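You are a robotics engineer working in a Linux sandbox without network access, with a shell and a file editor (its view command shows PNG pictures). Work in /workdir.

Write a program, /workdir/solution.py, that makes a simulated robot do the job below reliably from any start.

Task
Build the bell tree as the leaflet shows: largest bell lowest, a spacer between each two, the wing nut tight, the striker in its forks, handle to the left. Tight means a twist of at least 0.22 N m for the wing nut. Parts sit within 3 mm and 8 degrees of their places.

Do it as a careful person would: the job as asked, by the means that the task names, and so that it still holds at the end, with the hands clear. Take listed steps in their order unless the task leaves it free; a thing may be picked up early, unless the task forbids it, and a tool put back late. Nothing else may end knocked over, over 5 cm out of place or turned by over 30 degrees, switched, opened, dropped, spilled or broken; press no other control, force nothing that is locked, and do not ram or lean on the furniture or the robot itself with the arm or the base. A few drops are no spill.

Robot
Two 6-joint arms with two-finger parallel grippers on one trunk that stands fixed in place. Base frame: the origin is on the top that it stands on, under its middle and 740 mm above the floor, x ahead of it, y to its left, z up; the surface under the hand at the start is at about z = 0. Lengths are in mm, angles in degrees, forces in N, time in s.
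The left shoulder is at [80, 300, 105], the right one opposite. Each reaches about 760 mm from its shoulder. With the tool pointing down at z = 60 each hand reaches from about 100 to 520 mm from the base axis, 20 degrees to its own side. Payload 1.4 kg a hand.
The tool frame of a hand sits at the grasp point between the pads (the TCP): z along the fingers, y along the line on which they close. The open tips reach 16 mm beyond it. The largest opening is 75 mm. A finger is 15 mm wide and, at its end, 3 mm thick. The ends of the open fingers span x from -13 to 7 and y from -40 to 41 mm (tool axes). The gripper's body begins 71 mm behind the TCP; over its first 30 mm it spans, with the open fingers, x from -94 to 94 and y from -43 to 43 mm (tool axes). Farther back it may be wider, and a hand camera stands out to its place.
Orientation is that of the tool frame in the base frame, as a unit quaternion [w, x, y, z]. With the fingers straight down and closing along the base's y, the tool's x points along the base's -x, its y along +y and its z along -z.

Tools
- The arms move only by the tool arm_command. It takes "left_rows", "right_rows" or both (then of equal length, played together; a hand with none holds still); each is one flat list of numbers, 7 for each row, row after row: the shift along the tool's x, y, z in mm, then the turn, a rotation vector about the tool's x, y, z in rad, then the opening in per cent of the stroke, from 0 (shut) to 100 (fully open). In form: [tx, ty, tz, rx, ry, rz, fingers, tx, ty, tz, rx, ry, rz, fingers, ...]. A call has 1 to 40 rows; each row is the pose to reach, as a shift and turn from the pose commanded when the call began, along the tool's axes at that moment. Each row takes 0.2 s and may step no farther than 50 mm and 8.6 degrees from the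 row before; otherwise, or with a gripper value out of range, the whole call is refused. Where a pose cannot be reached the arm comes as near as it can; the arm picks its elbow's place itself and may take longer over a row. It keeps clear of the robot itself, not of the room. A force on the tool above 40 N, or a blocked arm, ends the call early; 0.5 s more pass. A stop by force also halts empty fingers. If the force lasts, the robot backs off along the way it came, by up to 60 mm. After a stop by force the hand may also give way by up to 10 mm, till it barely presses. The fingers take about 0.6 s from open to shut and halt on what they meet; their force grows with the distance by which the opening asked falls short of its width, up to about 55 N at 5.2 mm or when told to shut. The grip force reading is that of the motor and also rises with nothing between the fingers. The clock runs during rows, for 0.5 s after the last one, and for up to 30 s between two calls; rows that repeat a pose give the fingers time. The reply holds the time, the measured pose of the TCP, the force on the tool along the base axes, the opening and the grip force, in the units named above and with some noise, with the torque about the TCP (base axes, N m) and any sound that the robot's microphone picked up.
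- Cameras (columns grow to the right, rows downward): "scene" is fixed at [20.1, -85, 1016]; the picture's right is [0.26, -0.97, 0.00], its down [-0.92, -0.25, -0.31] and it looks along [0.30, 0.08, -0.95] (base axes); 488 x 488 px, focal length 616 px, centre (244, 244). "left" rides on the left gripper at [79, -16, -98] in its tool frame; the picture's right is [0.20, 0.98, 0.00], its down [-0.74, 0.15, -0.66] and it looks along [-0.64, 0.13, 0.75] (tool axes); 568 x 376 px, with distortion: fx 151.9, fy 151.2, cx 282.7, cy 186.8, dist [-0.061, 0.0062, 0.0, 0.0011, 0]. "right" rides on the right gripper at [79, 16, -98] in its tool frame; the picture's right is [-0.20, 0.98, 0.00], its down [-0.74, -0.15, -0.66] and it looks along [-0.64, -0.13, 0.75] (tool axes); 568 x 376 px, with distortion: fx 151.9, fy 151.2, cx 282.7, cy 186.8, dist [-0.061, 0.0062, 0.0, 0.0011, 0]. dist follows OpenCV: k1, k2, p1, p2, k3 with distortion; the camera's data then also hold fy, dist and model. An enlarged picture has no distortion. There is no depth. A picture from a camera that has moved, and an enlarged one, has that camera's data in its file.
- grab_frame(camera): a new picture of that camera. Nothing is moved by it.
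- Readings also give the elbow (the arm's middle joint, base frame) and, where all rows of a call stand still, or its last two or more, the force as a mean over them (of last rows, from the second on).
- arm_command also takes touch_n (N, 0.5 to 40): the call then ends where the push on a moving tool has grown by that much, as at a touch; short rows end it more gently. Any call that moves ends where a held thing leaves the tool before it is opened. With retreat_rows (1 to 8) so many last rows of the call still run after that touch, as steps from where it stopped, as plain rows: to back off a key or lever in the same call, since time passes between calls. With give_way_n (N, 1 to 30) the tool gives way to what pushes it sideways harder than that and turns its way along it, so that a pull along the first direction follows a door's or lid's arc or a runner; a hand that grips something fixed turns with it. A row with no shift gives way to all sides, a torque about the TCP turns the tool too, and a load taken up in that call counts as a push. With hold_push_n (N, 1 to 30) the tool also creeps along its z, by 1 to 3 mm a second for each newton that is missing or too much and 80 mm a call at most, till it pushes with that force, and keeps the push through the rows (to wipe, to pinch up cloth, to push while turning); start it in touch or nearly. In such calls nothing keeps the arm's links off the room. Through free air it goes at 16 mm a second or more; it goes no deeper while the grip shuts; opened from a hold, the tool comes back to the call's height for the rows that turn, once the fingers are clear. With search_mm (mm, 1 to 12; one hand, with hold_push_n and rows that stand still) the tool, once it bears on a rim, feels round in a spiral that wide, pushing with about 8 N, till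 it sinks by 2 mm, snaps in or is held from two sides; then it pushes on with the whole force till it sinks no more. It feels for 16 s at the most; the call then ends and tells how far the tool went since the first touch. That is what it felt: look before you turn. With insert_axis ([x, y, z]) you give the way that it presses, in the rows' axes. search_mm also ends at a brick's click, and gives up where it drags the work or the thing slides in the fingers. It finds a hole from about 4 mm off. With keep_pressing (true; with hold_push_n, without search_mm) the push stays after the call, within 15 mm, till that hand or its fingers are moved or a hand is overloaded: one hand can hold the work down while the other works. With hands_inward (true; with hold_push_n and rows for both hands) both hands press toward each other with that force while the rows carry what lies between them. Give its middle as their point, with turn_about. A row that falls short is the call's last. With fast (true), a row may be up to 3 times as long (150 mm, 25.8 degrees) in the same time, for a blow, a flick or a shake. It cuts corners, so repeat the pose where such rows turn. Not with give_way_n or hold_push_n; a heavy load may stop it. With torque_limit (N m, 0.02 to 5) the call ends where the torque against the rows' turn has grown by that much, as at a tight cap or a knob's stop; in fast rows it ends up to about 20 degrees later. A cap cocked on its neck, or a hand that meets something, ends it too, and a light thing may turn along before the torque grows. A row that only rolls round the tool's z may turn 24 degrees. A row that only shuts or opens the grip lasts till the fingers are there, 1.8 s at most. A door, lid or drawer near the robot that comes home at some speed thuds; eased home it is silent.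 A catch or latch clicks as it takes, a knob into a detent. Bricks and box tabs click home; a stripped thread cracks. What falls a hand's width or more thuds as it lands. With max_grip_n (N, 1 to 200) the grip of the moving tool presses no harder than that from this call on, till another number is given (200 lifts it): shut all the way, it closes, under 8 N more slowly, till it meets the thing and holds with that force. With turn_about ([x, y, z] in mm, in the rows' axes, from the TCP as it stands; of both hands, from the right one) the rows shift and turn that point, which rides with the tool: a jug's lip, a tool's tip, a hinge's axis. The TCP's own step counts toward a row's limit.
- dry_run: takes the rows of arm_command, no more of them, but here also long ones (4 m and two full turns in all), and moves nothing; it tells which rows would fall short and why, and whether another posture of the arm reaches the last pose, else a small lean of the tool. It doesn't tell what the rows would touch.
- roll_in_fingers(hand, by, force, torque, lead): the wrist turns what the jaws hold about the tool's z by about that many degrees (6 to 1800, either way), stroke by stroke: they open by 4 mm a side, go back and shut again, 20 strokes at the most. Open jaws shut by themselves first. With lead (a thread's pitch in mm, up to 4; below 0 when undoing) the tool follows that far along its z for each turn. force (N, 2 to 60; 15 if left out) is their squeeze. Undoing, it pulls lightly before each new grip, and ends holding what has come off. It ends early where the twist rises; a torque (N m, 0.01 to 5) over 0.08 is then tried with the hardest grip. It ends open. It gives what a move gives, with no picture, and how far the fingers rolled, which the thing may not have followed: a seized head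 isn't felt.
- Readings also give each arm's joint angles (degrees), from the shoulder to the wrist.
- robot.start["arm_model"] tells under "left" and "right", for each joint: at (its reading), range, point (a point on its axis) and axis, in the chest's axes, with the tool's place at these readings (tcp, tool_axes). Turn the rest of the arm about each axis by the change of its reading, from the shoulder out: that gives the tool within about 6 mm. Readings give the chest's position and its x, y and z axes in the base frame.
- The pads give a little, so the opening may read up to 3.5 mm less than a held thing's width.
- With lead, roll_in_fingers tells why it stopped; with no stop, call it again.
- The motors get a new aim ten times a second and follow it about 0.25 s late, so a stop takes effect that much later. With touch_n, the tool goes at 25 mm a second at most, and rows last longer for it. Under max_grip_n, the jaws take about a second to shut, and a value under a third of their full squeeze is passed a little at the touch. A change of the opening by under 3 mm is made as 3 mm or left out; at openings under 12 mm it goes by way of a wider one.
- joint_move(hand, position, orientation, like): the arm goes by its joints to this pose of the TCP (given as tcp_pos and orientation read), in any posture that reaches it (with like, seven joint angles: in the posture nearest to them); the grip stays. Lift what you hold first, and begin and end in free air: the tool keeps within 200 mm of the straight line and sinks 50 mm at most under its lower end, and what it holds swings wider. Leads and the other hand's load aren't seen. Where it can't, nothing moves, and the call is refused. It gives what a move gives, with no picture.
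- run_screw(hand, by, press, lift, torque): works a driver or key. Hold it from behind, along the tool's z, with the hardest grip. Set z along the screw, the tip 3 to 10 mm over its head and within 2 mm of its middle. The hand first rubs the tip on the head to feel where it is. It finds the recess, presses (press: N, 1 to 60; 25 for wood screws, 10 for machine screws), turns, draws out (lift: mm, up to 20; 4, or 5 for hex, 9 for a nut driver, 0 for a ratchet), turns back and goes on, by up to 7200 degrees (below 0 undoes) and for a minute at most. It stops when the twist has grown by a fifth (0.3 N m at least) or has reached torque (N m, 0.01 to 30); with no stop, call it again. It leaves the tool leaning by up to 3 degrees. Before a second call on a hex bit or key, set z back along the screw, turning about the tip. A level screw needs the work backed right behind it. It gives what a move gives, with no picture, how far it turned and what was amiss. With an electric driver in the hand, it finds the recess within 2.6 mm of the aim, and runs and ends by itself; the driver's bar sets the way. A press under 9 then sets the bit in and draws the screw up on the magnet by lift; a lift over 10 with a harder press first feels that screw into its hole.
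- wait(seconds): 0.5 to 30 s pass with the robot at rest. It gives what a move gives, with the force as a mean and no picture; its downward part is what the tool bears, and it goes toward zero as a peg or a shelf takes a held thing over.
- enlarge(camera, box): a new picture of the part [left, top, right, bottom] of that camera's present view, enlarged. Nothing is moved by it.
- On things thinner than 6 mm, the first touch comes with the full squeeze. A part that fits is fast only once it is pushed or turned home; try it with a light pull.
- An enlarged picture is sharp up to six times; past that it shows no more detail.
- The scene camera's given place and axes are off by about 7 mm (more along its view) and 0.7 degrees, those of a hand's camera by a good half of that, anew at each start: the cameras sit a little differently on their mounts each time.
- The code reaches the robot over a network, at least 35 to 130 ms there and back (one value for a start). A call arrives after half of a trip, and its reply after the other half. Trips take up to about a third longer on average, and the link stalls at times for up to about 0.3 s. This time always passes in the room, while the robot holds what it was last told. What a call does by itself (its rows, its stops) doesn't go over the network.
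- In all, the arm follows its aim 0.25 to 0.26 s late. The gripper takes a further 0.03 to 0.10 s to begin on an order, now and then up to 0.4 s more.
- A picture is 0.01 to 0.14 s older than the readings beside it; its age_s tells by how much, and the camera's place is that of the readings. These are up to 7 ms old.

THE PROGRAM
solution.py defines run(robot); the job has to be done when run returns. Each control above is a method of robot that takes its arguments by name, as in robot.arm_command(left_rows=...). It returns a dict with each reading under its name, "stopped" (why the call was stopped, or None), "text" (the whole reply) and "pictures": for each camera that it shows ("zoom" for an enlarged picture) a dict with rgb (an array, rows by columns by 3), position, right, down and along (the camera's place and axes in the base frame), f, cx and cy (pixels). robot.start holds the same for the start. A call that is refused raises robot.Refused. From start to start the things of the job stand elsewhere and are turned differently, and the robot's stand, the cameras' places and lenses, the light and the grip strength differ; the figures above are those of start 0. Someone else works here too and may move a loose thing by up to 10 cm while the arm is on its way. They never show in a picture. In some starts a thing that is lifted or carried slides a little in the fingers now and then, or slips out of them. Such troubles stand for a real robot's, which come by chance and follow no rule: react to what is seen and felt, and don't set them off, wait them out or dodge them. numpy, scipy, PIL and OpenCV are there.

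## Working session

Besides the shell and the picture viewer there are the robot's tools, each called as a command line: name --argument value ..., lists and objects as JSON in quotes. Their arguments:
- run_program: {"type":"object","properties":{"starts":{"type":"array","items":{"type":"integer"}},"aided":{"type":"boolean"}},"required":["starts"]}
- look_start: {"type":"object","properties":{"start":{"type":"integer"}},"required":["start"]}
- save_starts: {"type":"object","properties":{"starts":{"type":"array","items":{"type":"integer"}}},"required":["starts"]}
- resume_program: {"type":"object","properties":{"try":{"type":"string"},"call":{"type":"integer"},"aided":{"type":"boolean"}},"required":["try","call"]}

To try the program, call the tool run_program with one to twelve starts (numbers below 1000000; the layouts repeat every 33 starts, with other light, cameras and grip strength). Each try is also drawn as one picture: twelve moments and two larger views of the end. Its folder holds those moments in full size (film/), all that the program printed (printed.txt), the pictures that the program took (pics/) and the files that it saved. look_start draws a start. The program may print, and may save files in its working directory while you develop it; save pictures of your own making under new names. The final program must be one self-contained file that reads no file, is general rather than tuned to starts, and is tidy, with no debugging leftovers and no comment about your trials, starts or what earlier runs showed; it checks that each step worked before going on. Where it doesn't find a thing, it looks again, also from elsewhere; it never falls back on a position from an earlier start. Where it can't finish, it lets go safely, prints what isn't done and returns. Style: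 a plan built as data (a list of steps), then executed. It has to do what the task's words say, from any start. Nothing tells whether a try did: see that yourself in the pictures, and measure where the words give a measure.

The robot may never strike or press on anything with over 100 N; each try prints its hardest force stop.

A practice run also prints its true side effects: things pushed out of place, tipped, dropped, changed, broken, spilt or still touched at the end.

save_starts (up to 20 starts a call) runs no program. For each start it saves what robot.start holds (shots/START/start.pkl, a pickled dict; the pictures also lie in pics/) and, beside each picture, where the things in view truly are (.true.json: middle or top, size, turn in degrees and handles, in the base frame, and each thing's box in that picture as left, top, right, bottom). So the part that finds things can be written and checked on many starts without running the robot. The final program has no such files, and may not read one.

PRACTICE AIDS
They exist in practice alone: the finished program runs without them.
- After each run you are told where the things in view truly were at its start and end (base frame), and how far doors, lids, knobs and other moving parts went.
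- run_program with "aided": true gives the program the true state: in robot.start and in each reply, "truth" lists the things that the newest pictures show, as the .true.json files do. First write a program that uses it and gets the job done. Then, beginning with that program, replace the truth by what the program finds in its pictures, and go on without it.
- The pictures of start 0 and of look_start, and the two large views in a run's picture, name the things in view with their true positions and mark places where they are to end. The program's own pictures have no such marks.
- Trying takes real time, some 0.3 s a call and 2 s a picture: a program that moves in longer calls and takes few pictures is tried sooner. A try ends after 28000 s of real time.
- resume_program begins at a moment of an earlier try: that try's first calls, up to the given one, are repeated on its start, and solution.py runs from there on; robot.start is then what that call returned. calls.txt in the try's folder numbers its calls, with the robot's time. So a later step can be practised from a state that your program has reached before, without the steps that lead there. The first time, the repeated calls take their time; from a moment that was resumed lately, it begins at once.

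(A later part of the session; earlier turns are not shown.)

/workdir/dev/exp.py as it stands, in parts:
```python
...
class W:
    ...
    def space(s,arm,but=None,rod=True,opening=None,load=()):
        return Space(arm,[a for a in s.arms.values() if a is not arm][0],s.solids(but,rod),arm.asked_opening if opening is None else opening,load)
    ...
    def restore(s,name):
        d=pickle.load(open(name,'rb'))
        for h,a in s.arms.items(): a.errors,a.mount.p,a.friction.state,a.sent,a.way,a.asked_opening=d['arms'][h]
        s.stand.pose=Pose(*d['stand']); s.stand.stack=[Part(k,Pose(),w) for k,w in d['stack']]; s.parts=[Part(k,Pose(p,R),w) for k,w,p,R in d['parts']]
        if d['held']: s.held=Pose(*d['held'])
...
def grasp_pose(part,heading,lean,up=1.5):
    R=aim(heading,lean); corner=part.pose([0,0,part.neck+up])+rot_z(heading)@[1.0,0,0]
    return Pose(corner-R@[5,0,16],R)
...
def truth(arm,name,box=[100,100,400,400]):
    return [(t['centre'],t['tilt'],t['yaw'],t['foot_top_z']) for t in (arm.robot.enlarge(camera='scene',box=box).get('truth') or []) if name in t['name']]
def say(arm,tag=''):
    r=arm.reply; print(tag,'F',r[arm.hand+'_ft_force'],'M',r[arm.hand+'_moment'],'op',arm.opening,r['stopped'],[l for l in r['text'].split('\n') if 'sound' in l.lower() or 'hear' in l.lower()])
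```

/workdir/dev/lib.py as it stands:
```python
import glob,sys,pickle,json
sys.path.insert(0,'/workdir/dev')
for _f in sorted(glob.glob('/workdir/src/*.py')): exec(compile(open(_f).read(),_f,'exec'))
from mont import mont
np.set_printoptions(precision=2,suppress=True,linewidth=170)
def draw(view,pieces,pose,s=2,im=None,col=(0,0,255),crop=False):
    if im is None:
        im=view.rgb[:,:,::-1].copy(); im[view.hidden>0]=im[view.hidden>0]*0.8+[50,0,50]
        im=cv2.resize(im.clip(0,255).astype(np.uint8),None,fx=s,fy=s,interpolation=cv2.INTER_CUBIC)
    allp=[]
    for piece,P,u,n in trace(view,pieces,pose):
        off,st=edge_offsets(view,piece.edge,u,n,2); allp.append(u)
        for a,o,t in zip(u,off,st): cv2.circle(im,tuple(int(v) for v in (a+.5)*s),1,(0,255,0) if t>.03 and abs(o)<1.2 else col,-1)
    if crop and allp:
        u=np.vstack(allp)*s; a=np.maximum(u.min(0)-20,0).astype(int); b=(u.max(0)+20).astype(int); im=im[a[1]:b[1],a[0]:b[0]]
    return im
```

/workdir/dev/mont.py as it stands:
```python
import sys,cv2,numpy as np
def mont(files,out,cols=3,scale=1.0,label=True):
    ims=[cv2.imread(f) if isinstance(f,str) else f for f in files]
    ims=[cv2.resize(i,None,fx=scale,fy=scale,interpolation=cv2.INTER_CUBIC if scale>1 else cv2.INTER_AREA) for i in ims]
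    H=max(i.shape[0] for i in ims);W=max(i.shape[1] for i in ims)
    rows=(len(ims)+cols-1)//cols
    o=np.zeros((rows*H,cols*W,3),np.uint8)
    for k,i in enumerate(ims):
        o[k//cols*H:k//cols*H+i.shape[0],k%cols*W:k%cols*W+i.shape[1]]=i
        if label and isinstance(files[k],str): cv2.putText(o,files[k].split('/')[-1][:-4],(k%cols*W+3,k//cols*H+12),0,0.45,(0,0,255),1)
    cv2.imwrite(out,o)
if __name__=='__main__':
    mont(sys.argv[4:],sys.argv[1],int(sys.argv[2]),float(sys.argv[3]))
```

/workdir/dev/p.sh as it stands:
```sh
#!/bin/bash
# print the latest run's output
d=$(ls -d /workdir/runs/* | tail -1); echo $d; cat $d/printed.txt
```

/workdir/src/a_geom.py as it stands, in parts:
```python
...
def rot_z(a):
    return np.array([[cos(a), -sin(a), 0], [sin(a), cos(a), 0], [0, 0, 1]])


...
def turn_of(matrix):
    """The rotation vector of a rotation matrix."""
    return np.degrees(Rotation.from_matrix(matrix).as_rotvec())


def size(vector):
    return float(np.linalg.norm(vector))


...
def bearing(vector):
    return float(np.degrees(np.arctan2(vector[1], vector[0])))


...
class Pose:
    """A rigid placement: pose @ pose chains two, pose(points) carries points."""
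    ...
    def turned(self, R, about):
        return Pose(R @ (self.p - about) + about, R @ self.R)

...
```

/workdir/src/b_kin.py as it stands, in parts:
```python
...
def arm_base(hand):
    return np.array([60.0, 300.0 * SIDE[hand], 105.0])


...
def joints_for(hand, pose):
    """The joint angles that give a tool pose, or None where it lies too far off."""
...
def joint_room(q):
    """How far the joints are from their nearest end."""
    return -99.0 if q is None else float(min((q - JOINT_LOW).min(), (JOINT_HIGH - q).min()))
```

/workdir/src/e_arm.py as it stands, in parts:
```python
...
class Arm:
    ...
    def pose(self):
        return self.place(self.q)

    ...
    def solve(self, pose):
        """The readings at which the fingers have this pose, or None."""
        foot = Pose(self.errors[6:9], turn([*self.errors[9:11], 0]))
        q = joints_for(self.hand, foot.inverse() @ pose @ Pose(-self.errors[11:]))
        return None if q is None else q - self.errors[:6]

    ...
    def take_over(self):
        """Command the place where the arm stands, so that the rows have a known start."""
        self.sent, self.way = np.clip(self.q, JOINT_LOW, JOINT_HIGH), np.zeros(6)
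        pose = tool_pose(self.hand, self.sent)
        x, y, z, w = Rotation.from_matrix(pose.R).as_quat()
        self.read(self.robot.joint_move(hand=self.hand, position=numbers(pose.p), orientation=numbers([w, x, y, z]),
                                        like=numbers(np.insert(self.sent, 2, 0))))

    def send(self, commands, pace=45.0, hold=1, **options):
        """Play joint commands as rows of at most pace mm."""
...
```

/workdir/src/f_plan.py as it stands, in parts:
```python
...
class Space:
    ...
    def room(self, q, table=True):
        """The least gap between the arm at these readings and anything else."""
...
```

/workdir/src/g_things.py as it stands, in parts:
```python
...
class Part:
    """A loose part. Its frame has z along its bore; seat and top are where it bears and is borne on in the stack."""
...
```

```bash
cd /workdir; dev/p.sh | head -50; python3 dev/mont.py /tmp/m.png 4 0.7 runs/018_start6/0*_?.png; tail -12 runs/018_start6/calls.txt
```

```text
/workdir/runs/018_start6
  seen [ 0.52 -1.7  -1.73] 3.58318358766374 sup 0.79
  seen [-2.32  1.25  0.36] -4.853111075466984 sup 0.79
0 a 49 e [ 0.46 -0.14  0.65] turned -92.5 est 175.1 170.3 [([290.0, 11.0, 183.0], 0, 171.0, [173.0, 194.0])] 92.6 [-0.09, 0.0, -0.06]
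 F [-0.8, -0.2, -0.3] M [0.17, 0.42, 0.09] op 40.8 None []
1 a 46 e [0.1  0.04 0.17] turned -91.4 est 83.7 170.0 [([290.0, 11.0, 183.0], 0, 79.0, [172.0, 193.0])] 107.0 [-0.04, 0.02, 0.02]
 F [-2.9, 0.6, 0.7] M [0.13, 0.17, 0.05] op 15.5 None []
2 a 45 e [-0.37 -0.05  0.27] turned -88.3 est -4.6 169.7 [([290.0, 11.0, 183.0], 0, -10.0, [172.0, 193.0])] 121.6 [-0.02, -0.03, -0.06]
 F [-1.0, 0.3, -0.7] M [0.19, 0.47, 0.07] op 40.8 None []
3 a 47 e [ 0.15  0.16 -0.  ] turned -91.7 est -96.4 169.4 [([290.0, 11.0, 182.0], 0, -102.0, [172.0, 193.0])] 136.6 [0.02, 0.05, -0.03]
 F [-2.3, -0.4, -1.5] M [0.14, 0.1, 0.05] op 15.5 None []
  seen [-2.36  0.94  0.31] -6.771346905755479 sup 0.77
4 a 45 e [ 0.43 -0.16 -0.02] turned -88.8 est 174.8 169.1 [([290.0, 11.0, 182.0], 0, 169.0, [171.0, 192.0])] 150.0 [-0.11, 0.06, -0.07]
 F [-0.7, 0.7, 0.0] M [0.18, 0.47, 0.08] op 40.5 None []
5 a 46 e [-1.26  0.29  0.38] turned -90.8 est 84.0 168.7 [([290.0, 11.0, 182.0], 0, 77.0, [171.0, 192.0])] 165.0 [0.0, 0.0, -0.01]
 F [-3.1, 1.5, -0.9] M [-0.07, 0.05, 0.09] op 15.5 None []
6 a 45 e [-0.08  0.97  0.45] turned -89.6 est -5.6 168.4 [([290.0, 11.0, 181.0], 0, -13.0, [171.0, 192.0])] 178.5 [-0.13, 0.07, -0.06]
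 F [-0.7, 0.5, 0.1] M [0.16, 0.4, 0.08] op 40.5 None []
7 a 46 e [-0.96  0.27  2.38] turned -90.9 est -96.5 168.1 [([290.0, 11.0, 181.0], 0, -112.0, [170.0, 191.0])] 192.5 [-0.02, 0.09, 0.02]
 F [-3.6, -0.3, 0.0] M [0.12, 0.03, 0.04] op 14.5 None []
  seen [-2.01  1.17  0.15] -16.229022508330786 sup 0.70
8 a 45 e [-0.53  0.8   2.63] turned -89.6 est 173.9 167.8 [([290.0, 11.0, 181.0], 0, -141.0, [170.0, 191.0])] 205.2 [0.05, -0.01, -0.02]
 F [-3.5, 1.1, -2.4] M [0.02, -0.07, 0.02] op 0.0 None []
9 a 45 e [0.48 0.68 1.62] turned -89.7 est 84.2 167.5 [([290.0, 11.0, 180.0], 0, 105.0, [170.0, 191.0])] 219.0 [-0.13, -0.04, -0.07]
 F [-2.6, 0.0, -0.4] M [0.07, 0.23, 0.06] op 14.5 None []
10 a 45 e [-0.68 -0.53  2.29] turned -91.1 est -7.0 167.2 [([290.0, 11.0, 181.0], 0, 128.0, [170.0, 191.0])] 231.8 [-0.02, 0.02, -0.02]
 F [-3.8, 1.6, -1.8] M [0.0, -0.05, 0.04] op 0.0 None []
11 a 44 e [0.08 1.06 2.18] turned -89.6 est -96.5 166.9 [([290.0, 11.0, 180.0], 0, 63.0, [170.0, 191.0])] 245.2 [0.0, -0.05, -0.03]
 F [-2.1, 1.6, -0.1] M [0.06, 0.12, 0.03] op 14.5 None []
  seen [-1.31  1.12  0.6 ] -14.567937601351446 sup 0.45
12 a 45 e [-0.14  0.94  2.51] turned -89.3 est 174.2 166.5 [([290.0, 11.0, 180.0], 0, 28.0, [170.0, 191.0])] 258.2 [0.05, 0.01, 0.02]
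 F [-3.0, 2.1, -2.7] M [0.0, -0.06, 0.01] op 0.0 None []
13 a 45 e [-0.21 -0.04 -0.45] turned -90.0 est 84.2 166.2 [([290.0, 11.0, 180.0], 0, -74.0, [169.0, 190.0])] 271.9 [-0.13, 0.03, -0.03]
 F [-2.1, 0.4, 0.0] M [0.18, 0.2, 0.07] op 14.5 None []
14 a 45 e [-0.7   0.58  0.04] turned -92.1 est -7.9 165.9 [([290.0, 11.0, 180.0], 0, -97.0, [169.0, 190.0])] 284.7 [0.04, -0.13, 0.04]
 F [-4.1, 0.0, -0.4] M [-0.15, -0.02, 0.08] op 2.8 None []
15 a 43 e [-0.4  -0.69  2.  ] turned -87.8 est -95.7 165.6 [([290.0, 11.0, 179.0], 0, 175.0, [169.0, 190.0])] 297.9 [-0.16, -0.04, -0.03]
 F [-1.2, -0.1, 0.3] M [0.19, 0.37, 0.1] op 40.8 None []
  seen [-1.71  1.17  1.27] 2.5293252414358847 sup 0.34
16 a 46 e [0.76 0.49 2.76] turned -90.9 est 173.4 165.3 [([290.0, 11.0, 179.0], 0, 85.0, [169.0, 190.0])] 311.7 [-0.04, -0.02, -0.05]
 F [-2.6, 0.4, -0.3] M [0.11, 0.09, 0.07] op 2.8 None []
17 a 45 e [-0.55  0.15 -0.81] turned -88.9 est 84.5 165.0 [([290.0, 11.0, 179.0], 0, -4.0, [168.0, 189.0])] 324.3 [-0.11, -0.12, -0.02]
 F [-1.2, 0.6, 0.3] M [-0.01, 0.34, 0.03] op 41.0 None []
18 a 46 e [-0.38  0.17 -0.11] turned -92.0 est -7.5 164.7 [([290.0, 11.0, 179.0], 0, -96.0, [168.0, 189.0])] 338.1 [0.03, -0.02, -0.09]
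 F [-3.3, 0.3, -0.4] M [0.14, -0.01, 0.06] op 2.8 None []
19 a 44 e [ 0.46 -0.38 -0.25] turned -87.8 est -95.3 164.4 [([290.0, 11.0, 178.0], 0, 175.0, [168.0, 189.0])] 351.4 [-0.09, 0.03, -0.07]
 F [-2.5, 1.0, 0.5] M [0.14, 0.21, 0.07] op 41.0 None []
  seen [-2.6   1.39  1.52] -3.5565943159051017 sup 0.37
20 a 46 e [-0.17  0.14  0.63] turned -92.4 est 172.3 164.0 [([290.0, 11.0, 178.0], 0, 84.0, [167.0, 188.0])] 365.8 [0.06, 0.0, -0.04]
 F [-2.5, 0.2, 0.6] M [0.15, 0.01, 0.06] op 2.8 None []
199 432.9 s enlarge
200 434.3 s arm_command
201 438.9 s arm_command
202 440.5 s arm_command
203 448.3 s arm_command
204 448.3 s enlarge
205 449.9 s arm_command
206 454.5 s arm_command
207 455.9 s arm_command
208 457.3 s arm_command
209 457.4 s enlarge
210 457.4 s enlarge
```

View /tmp/m.png

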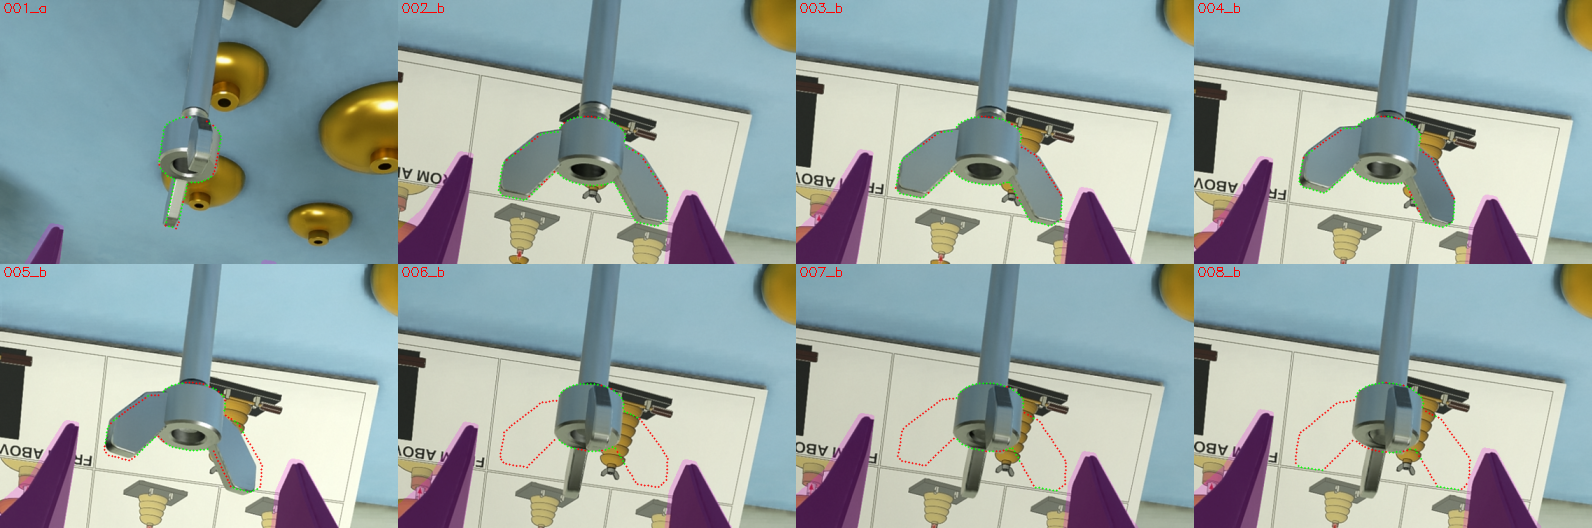

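```bash
cd /workdir; cp runs/018_start6/state2.pkl dev/state6c.pkl; cat > solution.py <<'E'
import sys; sys.path.insert(0,'/workdir/dev')
from exp import *
def run(robot):
    w=W(robot,6); w.restore('/workdir/dev/state6c.pkl'); arm=w.arms['left']; arm.sent=None
    T=w.stand.pose; out=bearing(T(ROD)-arm_base('left'))
    arm.take_over(); say(arm)
    P=arm.pose; axis=T(ROD); print(truth(arm,'nut'))
    arm.sent=arm.q.copy()
    for d in range(3,64,3):
        arm.send([arm.solve(P.turned(rot_z(-d),axis))],hold=3)
        print(d,'hand %.1f'%turn_of(arm.pose.R@P.R.T)[2],arm.pose(TIP)-P(TIP),'lag',arm.q-arm.sent,truth(arm,'nut'),truth(arm,'stand')); say(arm)
        if d==3: print(arm.reply['text'])
E
```

```text
(no output)
```

resume_program --try "018_start6" --call 207 --aided true

```text
start 6: the program crashed; ended at 467 s after 19 calls; force stops 0; side effects: bt nut is still touched; picture: runs/019_start6/film.png
truly, at the start (base frame, mm): bell tree stand middle [286.0, -2.0, 89.0], turned -17.0 degrees; cup bell middle [442.0, -178.0, 18.0], turned -105.0 degrees; spacer middle [190.0, 137.0, 5.0], turned -89.0 degrees; cup bell middle [485.0, 315.0, 17.0], turned -79.0 degrees; spacer middle [185.0, 199.0, 5.0], turned -88.0 degrees; cup bell middle [322.0, -288.0, 16.0], turned -90.0 degrees; spacer middle [113.0, 193.0, 5.0], turned -78.0 degrees; cup bell middle [406.0, 147.0, 15.0], turned -99.0 degrees; spacer middle [254.0, 157.0, 5.0], turned -90.0 degrees; cup bell middle [450.0, -329.0, 14.0], turned -128.0 degrees; spacer middle [316.0, 237.0, 5.0], turned 20.0 degrees; cup bell middle [317.0, -152.0, 13.0], turned -64.0 degrees; striker middle [133.0, -115.0, 7.0], turned -92.0 degrees; wing nut middle [327.0, 170.0, 11.0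], turned -97.0 degrees; leaflet middle [615.0, -48.0, 133.0], turned -91.0 degrees
truly, at the end (base frame, mm): bell tree stand middle [286.0, -2.0, 89.0], turned -17.0 degrees; cup bell middle [442.0, -178.0, 18.0], turned -105.0 degrees; spacer middle [190.0, 137.0, 5.0], turned -89.0 degrees; cup bell middle [485.0, 315.0, 17.0], turned -79.0 degrees; cup bell middle [322.0, -288.0, 16.0], turned -90.0 degrees; spacer middle [113.0, 193.0, 5.0], turned -78.0 degrees; cup bell middle [406.0, 147.0, 15.0], turned -99.0 degrees; cup bell middle [450.0, -329.0, 14.0], turned -128.0 degrees; spacer middle [316.0, 237.0, 5.0], turned 20.0 degrees; cup bell middle [317.0, -152.0, 13.0], turned -64.0 degrees; striker middle [133.0, -115.0, 7.0], turned -92.0 degrees; wing nut middle [290.0, 11.0, 176.0], turned -25.0 degrees; leaflet middle [615.0, -48.0, 133.0], turned -91.0 degrees
[290.0, 11.0, 176.0], 0, -94.0, [166.0, 187.0])] [([286.0, -2.0, 89.0], 0, -17.0, [0.0, 178.0])]
 F [0.5, -1.7, 3.6] M [-0.08, 0.13, 0.27] op 40.8 None []
t: 459.2
left_tcp_pos: [284.9, 6.7, 188.2]
left_orientation: [0.246, 0.014, 0.968, -0.056]
left_ft_force: [0.5, -1.7, 3.6]
left_mean force: [0.67, -1.87, 3.27]
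left_moment: [-0.08, 0.13, 0.27]
left_opening: 40.8
left_grip_force: 57.1
left_joint angles: [56.0, 8.0, 0.0, 82.9, 66.7, 109.2, 50.5]
left_elbow: [91.9, 252.9, 366.1]
right_tcp_pos: [274.3, -381.1, 188.6]
right_orientation: [0.217, 0.168, 0.961, -0.044]
right_ft_force: [0.1, -0.3, 0.1]
right_mean force: [0.09, 0.13, -0.18]
right_moment: [0.0, -0.01, 0.0]
right_opening: 75.0
right_grip_force: 0.1
right_joint angles: [-20.3, -21.3, 0.0, 108.2, 67.6, 90.5, -0.6]
right_elbow: [-11.0, -274.1, 350.8]
left joints allow a turn about the tool's z of: [170.0, -70.0]
chest position: [-0.2, 0.2, 105.0]
chest axes: [[1.0, 0.0, 0.0], [0.0, 1.0, 0.0], [0.0, 0.0, 1.0]]
6 hand -3.4 [0.53 0.22 0.47] lag [ 0.05  0.56 -0.85  1.17  0.95  2.67] [([290.0, 11.0, 176.0], 0, -96.0, [166.0, 187.0])] [([286.0, -2.0, 89.0], 0, -17.0, [0.0, 178.0])]
 F [0.6, -1.6, 3.7] M [-0.03, 0.01, 0.46] op 40.8 None []
9 hand -4.9 [ 0.8  -0.24  0.35] lag [ 0.16  0.8  -1.1   1.5   1.57  4.18] [([290.0, 11.0, 176.0], 0, -96.0, [166.0, 187.0])] [([286.0, -2.0, 89.0], 0, -17.0, [0.0, 178.0])]
 F [-0.3, -2.5, 3.9] M [-0.02, -0.02, 0.7] op 40.8 None []
12 hand -8.8 [ 1.93 -1.05  0.15] lag [ 0.21  0.66 -0.73  0.74  1.78  3.08] [([290.0, 11.0, 176.0], 0, -96.0, [166.0, 187.0])] [([286.0, -2.0, 89.0], 0, -17.0, [0.0, 178.0])]
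 F [0.9, -2.7, 3.3] M [-0.01, 0.05, 0.47] op 40.8 None []
15 hand -12.4 [ 2.16 -1.97  0.24] lag [ 0.35  0.85 -0.94  0.68  1.97  2.48] [([290.0, 11.0, 176.0], 0, -96.0, [166.0, 187.0])] [([286.0, -2.0, 89.0], 0, -17.0, [0.0, 178.0])]
 F [1.3, -2.2, 2.7] M [-0.09, -0.02, 0.32] op 40.5 None []
Traceback (most recent call last):
  File "solution.py", line 11, in run
    print(d,'hand %.1f'%turn_of(arm.pose.R@P.R.T)[2],arm.pose(TIP)-P(TIP),'lag',arm.q-arm.sent,truth(arm,'nut'),truth(arm,'stand')); say(arm)
                                                                                ~~~~~^~~~~~~~~
TypeError: unsupported operand type(s) for -: 'float' and 'NoneType'
```

```bash
cd /workdir; dev/p.sh | head -20
```

```text
/workdir/runs/019_start6
 F [0.7, 0.4, -0.7] M [0.03, 0.0, 0.01] op 40.8 None []
[([290.0, 11.0, 176.0], 0, -93.0, [166.0, 187.0])]
3 hand -0.8 [0.34 0.46 0.54] lag [ 0.07  0.41 -0.66  0.99  0.79  2.26] [([290.0, 11.0, 176.0], 0, -94.0, [166.0, 187.0])] [([286.0, -2.0, 89.0], 0, -17.0, [0.0, 178.0])]
 F [0.5, -1.7, 3.6] M [-0.08, 0.13, 0.27] op 40.8 None []
t: 459.2
left_tcp_pos: [284.9, 6.7, 188.2]
left_orientation: [0.246, 0.014, 0.968, -0.056]
left_ft_force: [0.5, -1.7, 3.6]
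left_mean force: [0.67, -1.87, 3.27]
left_moment: [-0.08, 0.13, 0.27]
left_opening: 40.8
left_grip_force: 57.1
left_joint angles: [56.0, 8.0, 0.0, 82.9, 66.7, 109.2, 50.5]
left_elbow: [91.9, 252.9, 366.1]
right_tcp_pos: [274.3, -381.1, 188.6]
right_orientation: [0.217, 0.168, 0.961, -0.044]
right_ft_force: [0.1, -0.3, 0.1]
right_mean force: [0.09, 0.13, -0.18]
right_moment: [0.0, -0.01, 0.0]
```

```bash
cd /workdir
cat > /tmp/t.py <<'E'
import sys; sys.path.insert(0,'dev')
from exp import *
class Rb:
    def __init__(s,k): s.start=pickle.load(open(f'/workdir/shots/{k}/start.pkl','rb'))
for k in range(33):
    w=W(Rb(k),k); T=w.stand.pose
    w.stand.stack=[]
    for p in sorted([p for p in w.parts if p.kind=='bell'],key=lambda p:-p.width): w.stand.stack+=[p,Part('spacer',Pose())]
    w.stand.stack.pop(); w.parts=[]
    for a in w.arms.values():
        h=20*SIDE[a.hand]; a.q=a.solve(Pose(arm_base(a.hand)*[1,1,0]+rot_z(h)@[230,0,190],aim(h,25)))
    s=''
    for arm in w.arms.values():
        d=(T(ROD)-arm_base(arm.hand))[:2]; out=bearing(d)
        if size(d)>560: continue
        sp=w.space(arm,rod=False,opening=40); s+=' %s r%d'%(arm.hand[0],size(d))
        nut=Part('nut',Pose(T(ROD+Z*168)))
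        for lean in (30,45,55,65,75):
            ok=lambda h: (lambda q: joint_room(q)>4 and sp.room(q)>6)(arm.solve(grasp_pose(nut,out+h,lean,12)))
            lo=next(h for h in range(0,-200,-3) if not ok(h)); hi=next(h for h in range(0,200,3) if not ok(h))
            s+=' %d:%d..%d'%(lean,lo+3,hi-3)
    print(k,s)
E
python3 /tmp/t.py
```

```text
0  l r437 30:-51..51 45:-63..63 55:-66..66 65:-69..69 75:-66..66 r r429 30:-54..54 45:-66..66 55:-66..66 65:-69..69 75:-66..66
1  l r344 30:-66..66 45:-69..69 55:-69..48 65:-66..39 75:-63..36 r r309 30:-66..66 45:-66..66 55:-57..66 65:-48..63 75:-45..60
2  l r298 30:-66..66 45:-66..66 55:-66..66 65:-63..63 75:-60..60 r r475 30:-39..39 45:-60..60 55:-66..66 65:-66..66 75:-69..69
3  r r319 30:-66..66 45:-69..69 55:-66..66 65:-66..66 75:-60..60
4  r r328 30:-66..66 45:-69..69 55:-66..66 65:-66..66 75:-63..63
5  r r368 30:-63..63 45:-69..69 55:-69..69 65:-66..66 75:-66..66
6  l r369 30:-63..63 45:-69..69 55:-69..69 65:-66..66 75:-66..66 r r386 30:-60..60 45:-66..66 55:-69..69 65:-69..69 75:-66..66
7  l r546 30:3..-3 45:-36..36 55:-51..51 65:-60..60 75:-63..63 r r320 30:-66..66 45:-69..69 55:-66..66 65:-66..66 75:-60..60
8  l r525 30:3..-3 45:-45..45 55:-57..57 65:-63..63 75:-66..66 r r331 30:-66..66 45:-69..69 55:-66..66 65:-66..66 75:-63..63
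9  l r397 30:-60..60 45:-66..66 55:-69..69 65:-69..69 75:-66..66 r r422 30:-54..54 45:-66..66 55:-69..69 65:-69..69 75:-66..66
10  l r557 30:3..-3 45:-30..30 55:-48..48 65:-57..57 75:-63..63 r r265 30:-63..63 45:-63..63 55:-63..63 65:-57..57 75:-54..54
11  l r354 30:-63..63 45:-69..69 55:-69..69 65:-66..66 75:-63..60 r r350 30:-63..63 45:-69..69 55:-69..69 65:-66..66 75:-60..63
12  l r405 30:-57..57 45:-66..66 55:-69..69 65:-69..69 75:-66..66 r r315 30:-66..66 45:-69..69 55:-66..66 65:-63..63 75:-60..60
13  l r361 30:-63..63 45:-69..69 55:-69..69 65:-66..66 75:-66..66 r r417 30:-57..57 45:-66..66 55:-69..69 65:-69..69 75:-66..66
14  l r525 30:3..-3 45:-45..45 55:-57..57 65:-63..63 75:-66..66 r r377 30:-63..63 45:-69..69 55:-69..69 65:-69..69 75:-66..66
15  l r549 30:3..-3 45:-33..33 55:-51..51 65:-60..60 75:-63..63 r r332 30:-66..66 45:-69..69 55:-66..66 65:-66..66 75:-63..63
16  l r430 30:-54..54 45:-66..66 55:-66..66 65:-69..69 75:-66..66 r r454 30:-45..45 45:-63..63 55:-66..66 65:-69..69 75:-69..69
17  l r375 30:-63..63 45:-69..69 55:-69..69 65:-66..66 75:-66..66 r r366 30:-63..63 45:-69..69 55:-69..69 65:-66..66 75:-66..66
18  l r524 30:3..-3 45:-45..45 55:-57..57 65:-63..63 75:-66..66 r r311 30:-66..66 45:-66..66 55:-66..66 65:-63..63 75:-60..60
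19  l r279 30:-66..66 45:-66..66 55:-63..63 65:-60..60 75:-57..57 r r548 30:3..-3 45:-36..36 55:-51..51 65:-60..60 75:-63..63
20  l r323 30:-66..66 45:-69..69 55:-66..66 65:-66..66 75:-63..63 r r486 30:-27..27 45:-57..57 55:-63..63 65:-66..66 75:-69..69
21  r r387 30:-60..60 45:-66..66 55:-69..69 65:-69..69 75:-66..66
22  l r418 30:-57..57 45:-66..66 55:-69..69 65:-69..69 75:-66..66 r r330 30:-66..66 45:-69..69 55:-66..66 65:-66..66 75:-63..63
23  l r427 30:-54..54 45:-66..66 55:-66..66 65:-69..69 75:-66..66 r r437 30:-51..51 45:-63..63 55:-66..66 65:-69..69 75:-69..69
24  l r412 30:-57..57 45:-66..66 55:-69..69 65:-69..69 75:-66..66 r r321 30:-66..66 45:-69..69 55:-66..66 65:-66..66 75:-60..60
25  l r437 30:-51..51 45:-63..63 55:-66..66 65:-69..69 75:-66..66 r r410 30:-57..57 45:-66..66 55:-69..69 65:-69..69 75:-66..66
26  r r352 30:-63..63 45:-69..69 55:-69..69 65:-66..66 75:-63..63
27  r r342 30:-66..66 45:-69..69 55:-69..69 65:-66..66 75:-63..63
28  l r347 30:-66..36 45:-69..33 55:-69..33 65:-66..30 75:-63..27 r r282 30:-57..66 45:-54..66 55:-54..63 65:-51..60 75:-45..57
29  l r514 30:3..-3 45:-48..48 55:-60..60 65:-63..63 75:-66..66 r r421 30:-54..54 45:-66..66 55:-69..69 65:-69..69 75:-66..66
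30  l r257 30:-63..63 45:-63..63 55:-60..60 65:-57..57 75:-54..54 r r424 30:-54..54 45:-66..66 55:-66..69 65:-48..69 75:-36..66
31  r r375 30:-63..63 45:-69..69 55:-69..69 65:-66..66 75:-66..66
32  l r487 30:-27..27 45:-57..57 55:-63..63 65:-66..66 75:-69..69 r r295 30:-66..66 45:-66..66 55:-66..66 65:-63..63 75:-60..60
```

```bash
cd /workdir; python3 dev/mont.py /tmp/m.png 6 0.62 $(for i in $(seq 0 17); do echo shots/$i/pics/000_scene.png; done); python3 dev/mont.py /tmp/m2.png 5 0.62 $(for i in $(seq 18 32); do echo shots/$i/pics/000_scene.png; done)
```

```text
(no output)
```

View /tmp/m.png

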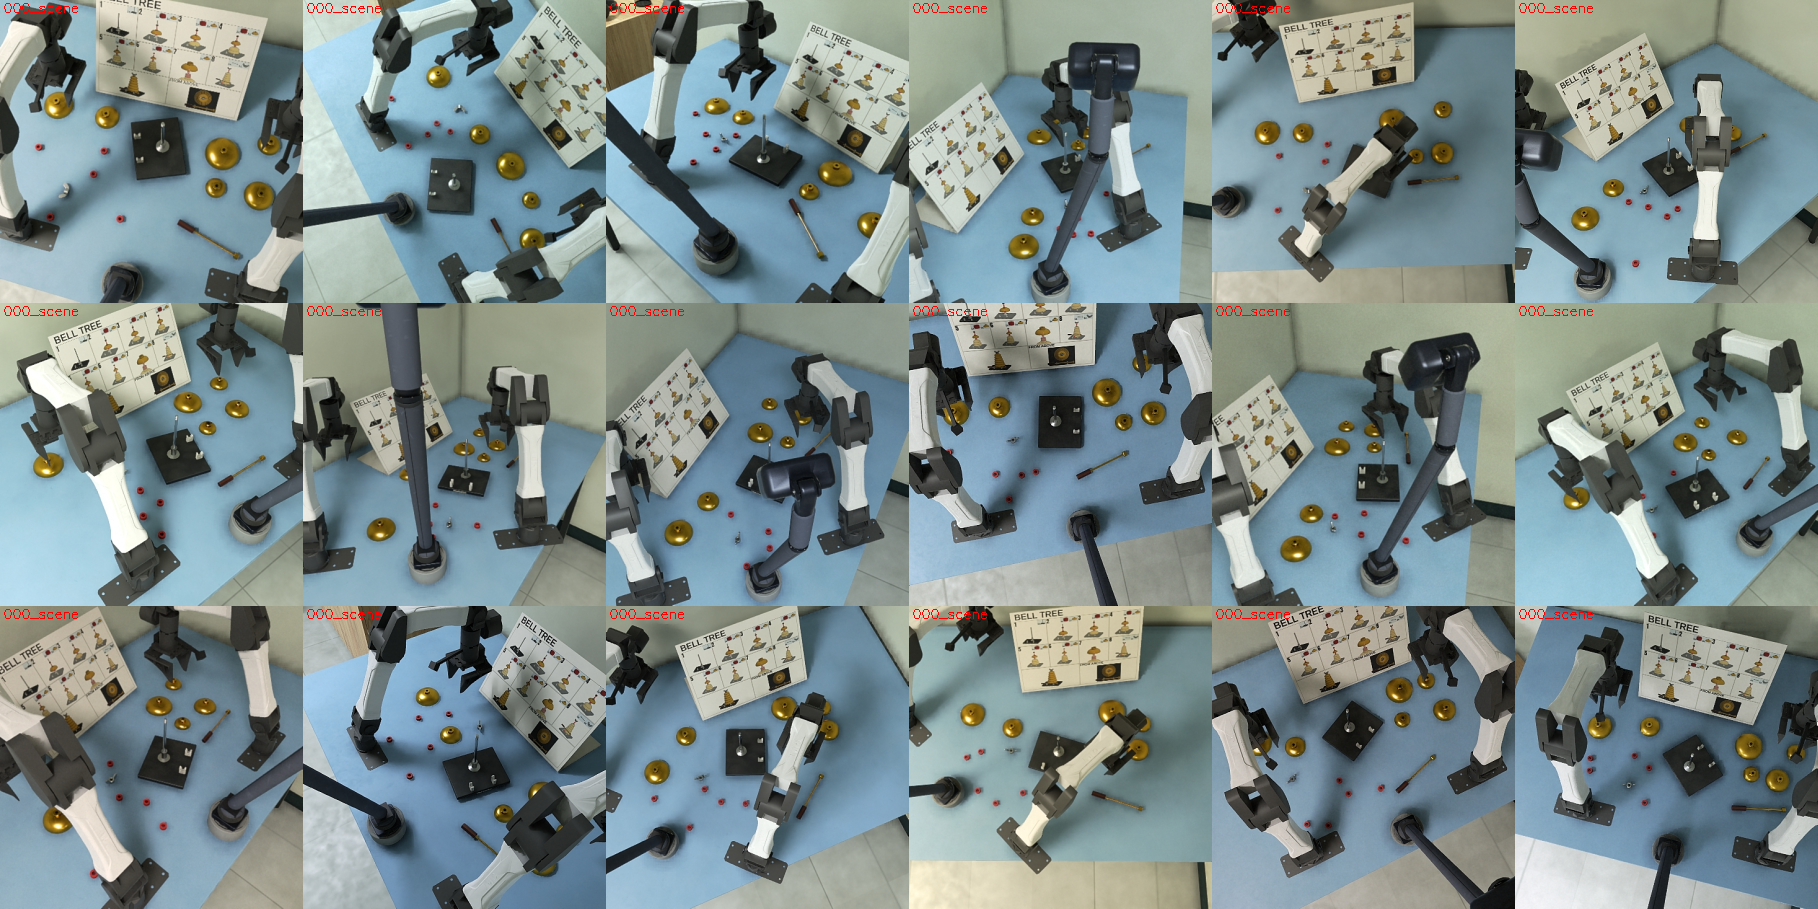

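View /tmp/m2.png

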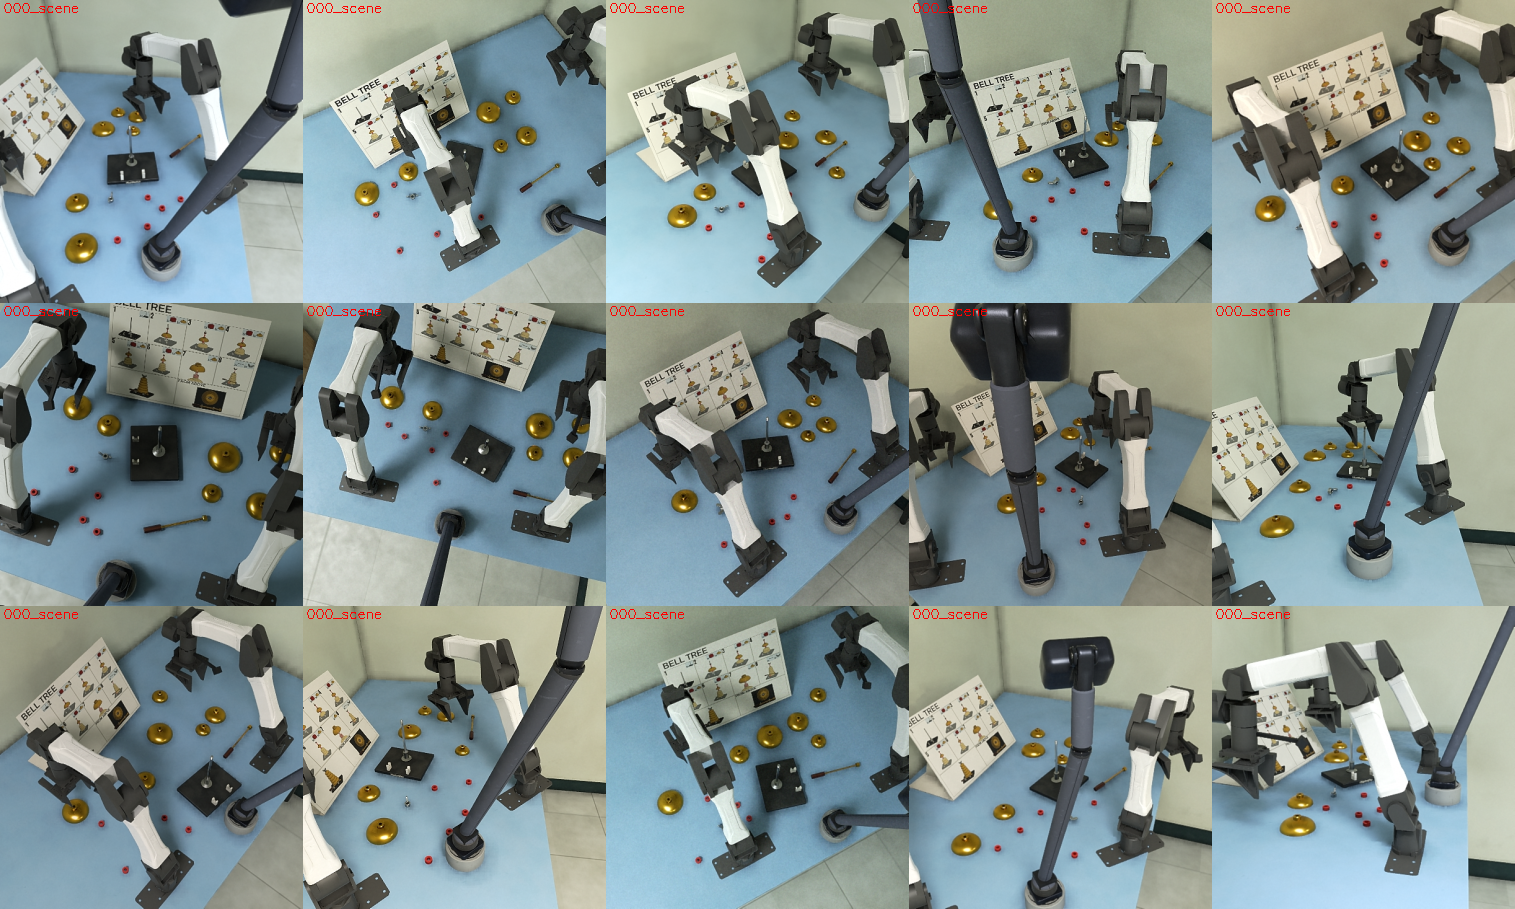

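```bash
cd /workdir; cat > /tmp/t.py <<'E'
import sys; sys.path.insert(0,'dev')
from exp import *
b=arm_base('right')*[1,1,0]
for z in (3,20,27):
  for roll in (0,30,90):
    print(z,roll,[(l,next(r for r in range(900,300,-1) if joint_room(joints_for('right',(lambda R:Pose(b+[r,0,z]-R@[5*(roll==0),0,16],R))(aim(0,l)@rot_z(roll))))>0)) for l in (30,40,45,50,55,60,70,80)])
class Rb:
    def __init__(s,k): s.start=pickle.load(open(f'/workdir/shots/{k}/start.pkl','rb'))
for k in range(33):
    w=W(Rb(k),k)
    far=[(str(p),int(min(size((p.pose.p-arm_base(h))[:2]) for h in SIDE))) for p in w.parts]
    print(k,'stand',w.stand.pose.p[:2],w.stand.pose.yaw.__round__(),'leaflet',w.leaflet.p[:2].round(),round(w.leaflet.yaw),[f for f in far if f[1]>560 or f[1]<130],len(w.parts)+len(w.other))
E
python3 /tmp/t.py
```

```text
3 0 [(30, 597), (40, 643), (45, 666), (50, 687), (55, 706), (60, 725), (70, 755), (80, 776)]
3 30 [(30, 607), (40, 653), (45, 674), (50, 695), (55, 714), (60, 731), (70, 759), (80, 777)]
3 90 [(30, 644), (40, 686), (45, 705), (50, 723), (55, 738), (60, 751), (70, 771), (80, 779)]
20 0 [(30, 591), (40, 639), (45, 661), (50, 683), (55, 703), (60, 722), (70, 754), (80, 776)]
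20 30 [(30, 602), (40, 649), (45, 671), (50, 691), (55, 711), (60, 729), (70, 758), (80, 777)]
20 90 [(30, 639), (40, 682), (45, 702), (50, 720), (55, 736), (60, 750), (70, 771), (80, 781)]
27 0 [(30, 589), (40, 637), (45, 659), (50, 681), (55, 702), (60, 721), (70, 753), (80, 775)]
27 30 [(30, 600), (40, 647), (45, 669), (50, 690), (55, 710), (60, 727), (70, 757), (80, 777)]
27 90 [(30, 637), (40, 681), (45, 701), (50, 719), (55, 735), (60, 750), (70, 771), (80, 781)]
0 stand [368.   7.] -159 leaflet [502.  21.] -89 [('spacer', 82)] 13
1 stand [178. -12.] -123 leaflet [527.  55.] -85 [('spacer', 104)] 13
2 stand [307. 116.] 98 leaflet [498.  57.] -96 [('spacer', 105)] 13
3 stand [ 377. -280.] -5 leaflet [427. -27.] -54 [('96 mm bell', 561), ('64 mm bell', 645), ('spacer', 116)] 11
4 stand [ 399. -263.] 112 leaflet [581. -33.] -35 [('80 mm bell', 570), ('64 mm bell', 683)] 12
5 stand [ 417. -190.] 38 leaflet [616. -50.] -37 [('96 mm bell', 600), ('80 mm bell', 575), ('64 mm bell', 706)] 13
6 stand [286.  -2.] -17 leaflet [519. -46.] -91 [('spacer', 119)] 13
7 stand [ 338. -158.] -114 leaflet [566. -17.] -44 [('64 mm bell', 629)] 10
8 stand [ 340. -129.] -134 leaflet [521.  58.] -45 [('64 mm bell', 622)] 12
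9 stand [336.   4.] -12 leaflet [527.  61.] -96 [('spacer', 112)] 13
10 stand [ 313. -189.] 148 leaflet [470.  79.] -54 [('64 mm bell', 591)] 12
11 stand [232.   1.] -105 leaflet [541. -52.] -85 [] 13
12 stand [245. -59.] -67 leaflet [537. -50.] -85 [('spacer', 103)] 13
13 stand [305.  23.] -11 leaflet [517. 106.] -88 [('spacer', 75)] 13
14 stand [ 392. -124.] 23 leaflet [597. -81.] -44 [('64 mm bell', 602)] 13
15 stand [ 349. -166.] -62 leaflet [591. -37.] -38 [('64 mm bell', 584)] 13
16 stand [373.  12.] -62 leaflet [529. -84.] -92 [('spacer', 100), ('spacer', 94)] 13
17 stand [288. -15.] 45 leaflet [485.  20.] -92 [] 13
18 stand [ 321. -141.] -123 leaflet [546.   6.] -51 [('64 mm bell', 581)] 13
19 stand [324. 196.] 138 leaflet [483. 266.] -85 [('spacer', 107), ('spacer', 119)] 13
20 stand [335. 109.] 85 leaflet [516. 151.] -95 [('spacer', 83), ('spacer', 78)] 12
21 stand [ 417. -154.] -150 leaflet [482. -34.] -48 [('spacer', 125), ('64 mm bell', 605)] 13
22 stand [281. -41.] -176 leaflet [464. -33.] -87 [] 12
23 stand [367.  20.] -161 leaflet [531.  14.] -84 [('spacer', 90)] 13
24 stand [256. -52.] -107 leaflet [528.  64.] -96 [] 13
25 stand [348. -11.] -124 leaflet [534.  30.] -90 [('spacer', 118)] 12
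26 stand [ 410. -224.] 38 leaflet [574. -19.] -49 [('96 mm bell', 612), ('80 mm bell', 608), ('64 mm bell', 701)] 13
27 stand [ 394. -294.] -141 leaflet [473.  16.] -48 [('96 mm bell', 591), ('80 mm bell', 620), ('64 mm bell', 653)] 13
28 stand [142. -32.] -97 leaflet [526.  48.] -83 [('spacer', 120)] 12
29 stand [407. -62.] -144 leaflet [489.  86.] -49 [('64 mm bell', 619)] 13
30 stand [212.  82.] -16 leaflet [512.  78.] -92 [('spacer', 119), ('nut', 109)] 13
31 stand [ 419. -249.] -61 leaflet [631. -58.] -51 [('96 mm bell', 607), ('80 mm bell', 600), ('64 mm bell', 718)] 13
32 stand [ 288. -116.] -132 leaflet [ 496. -155.] -97 [] 13
```

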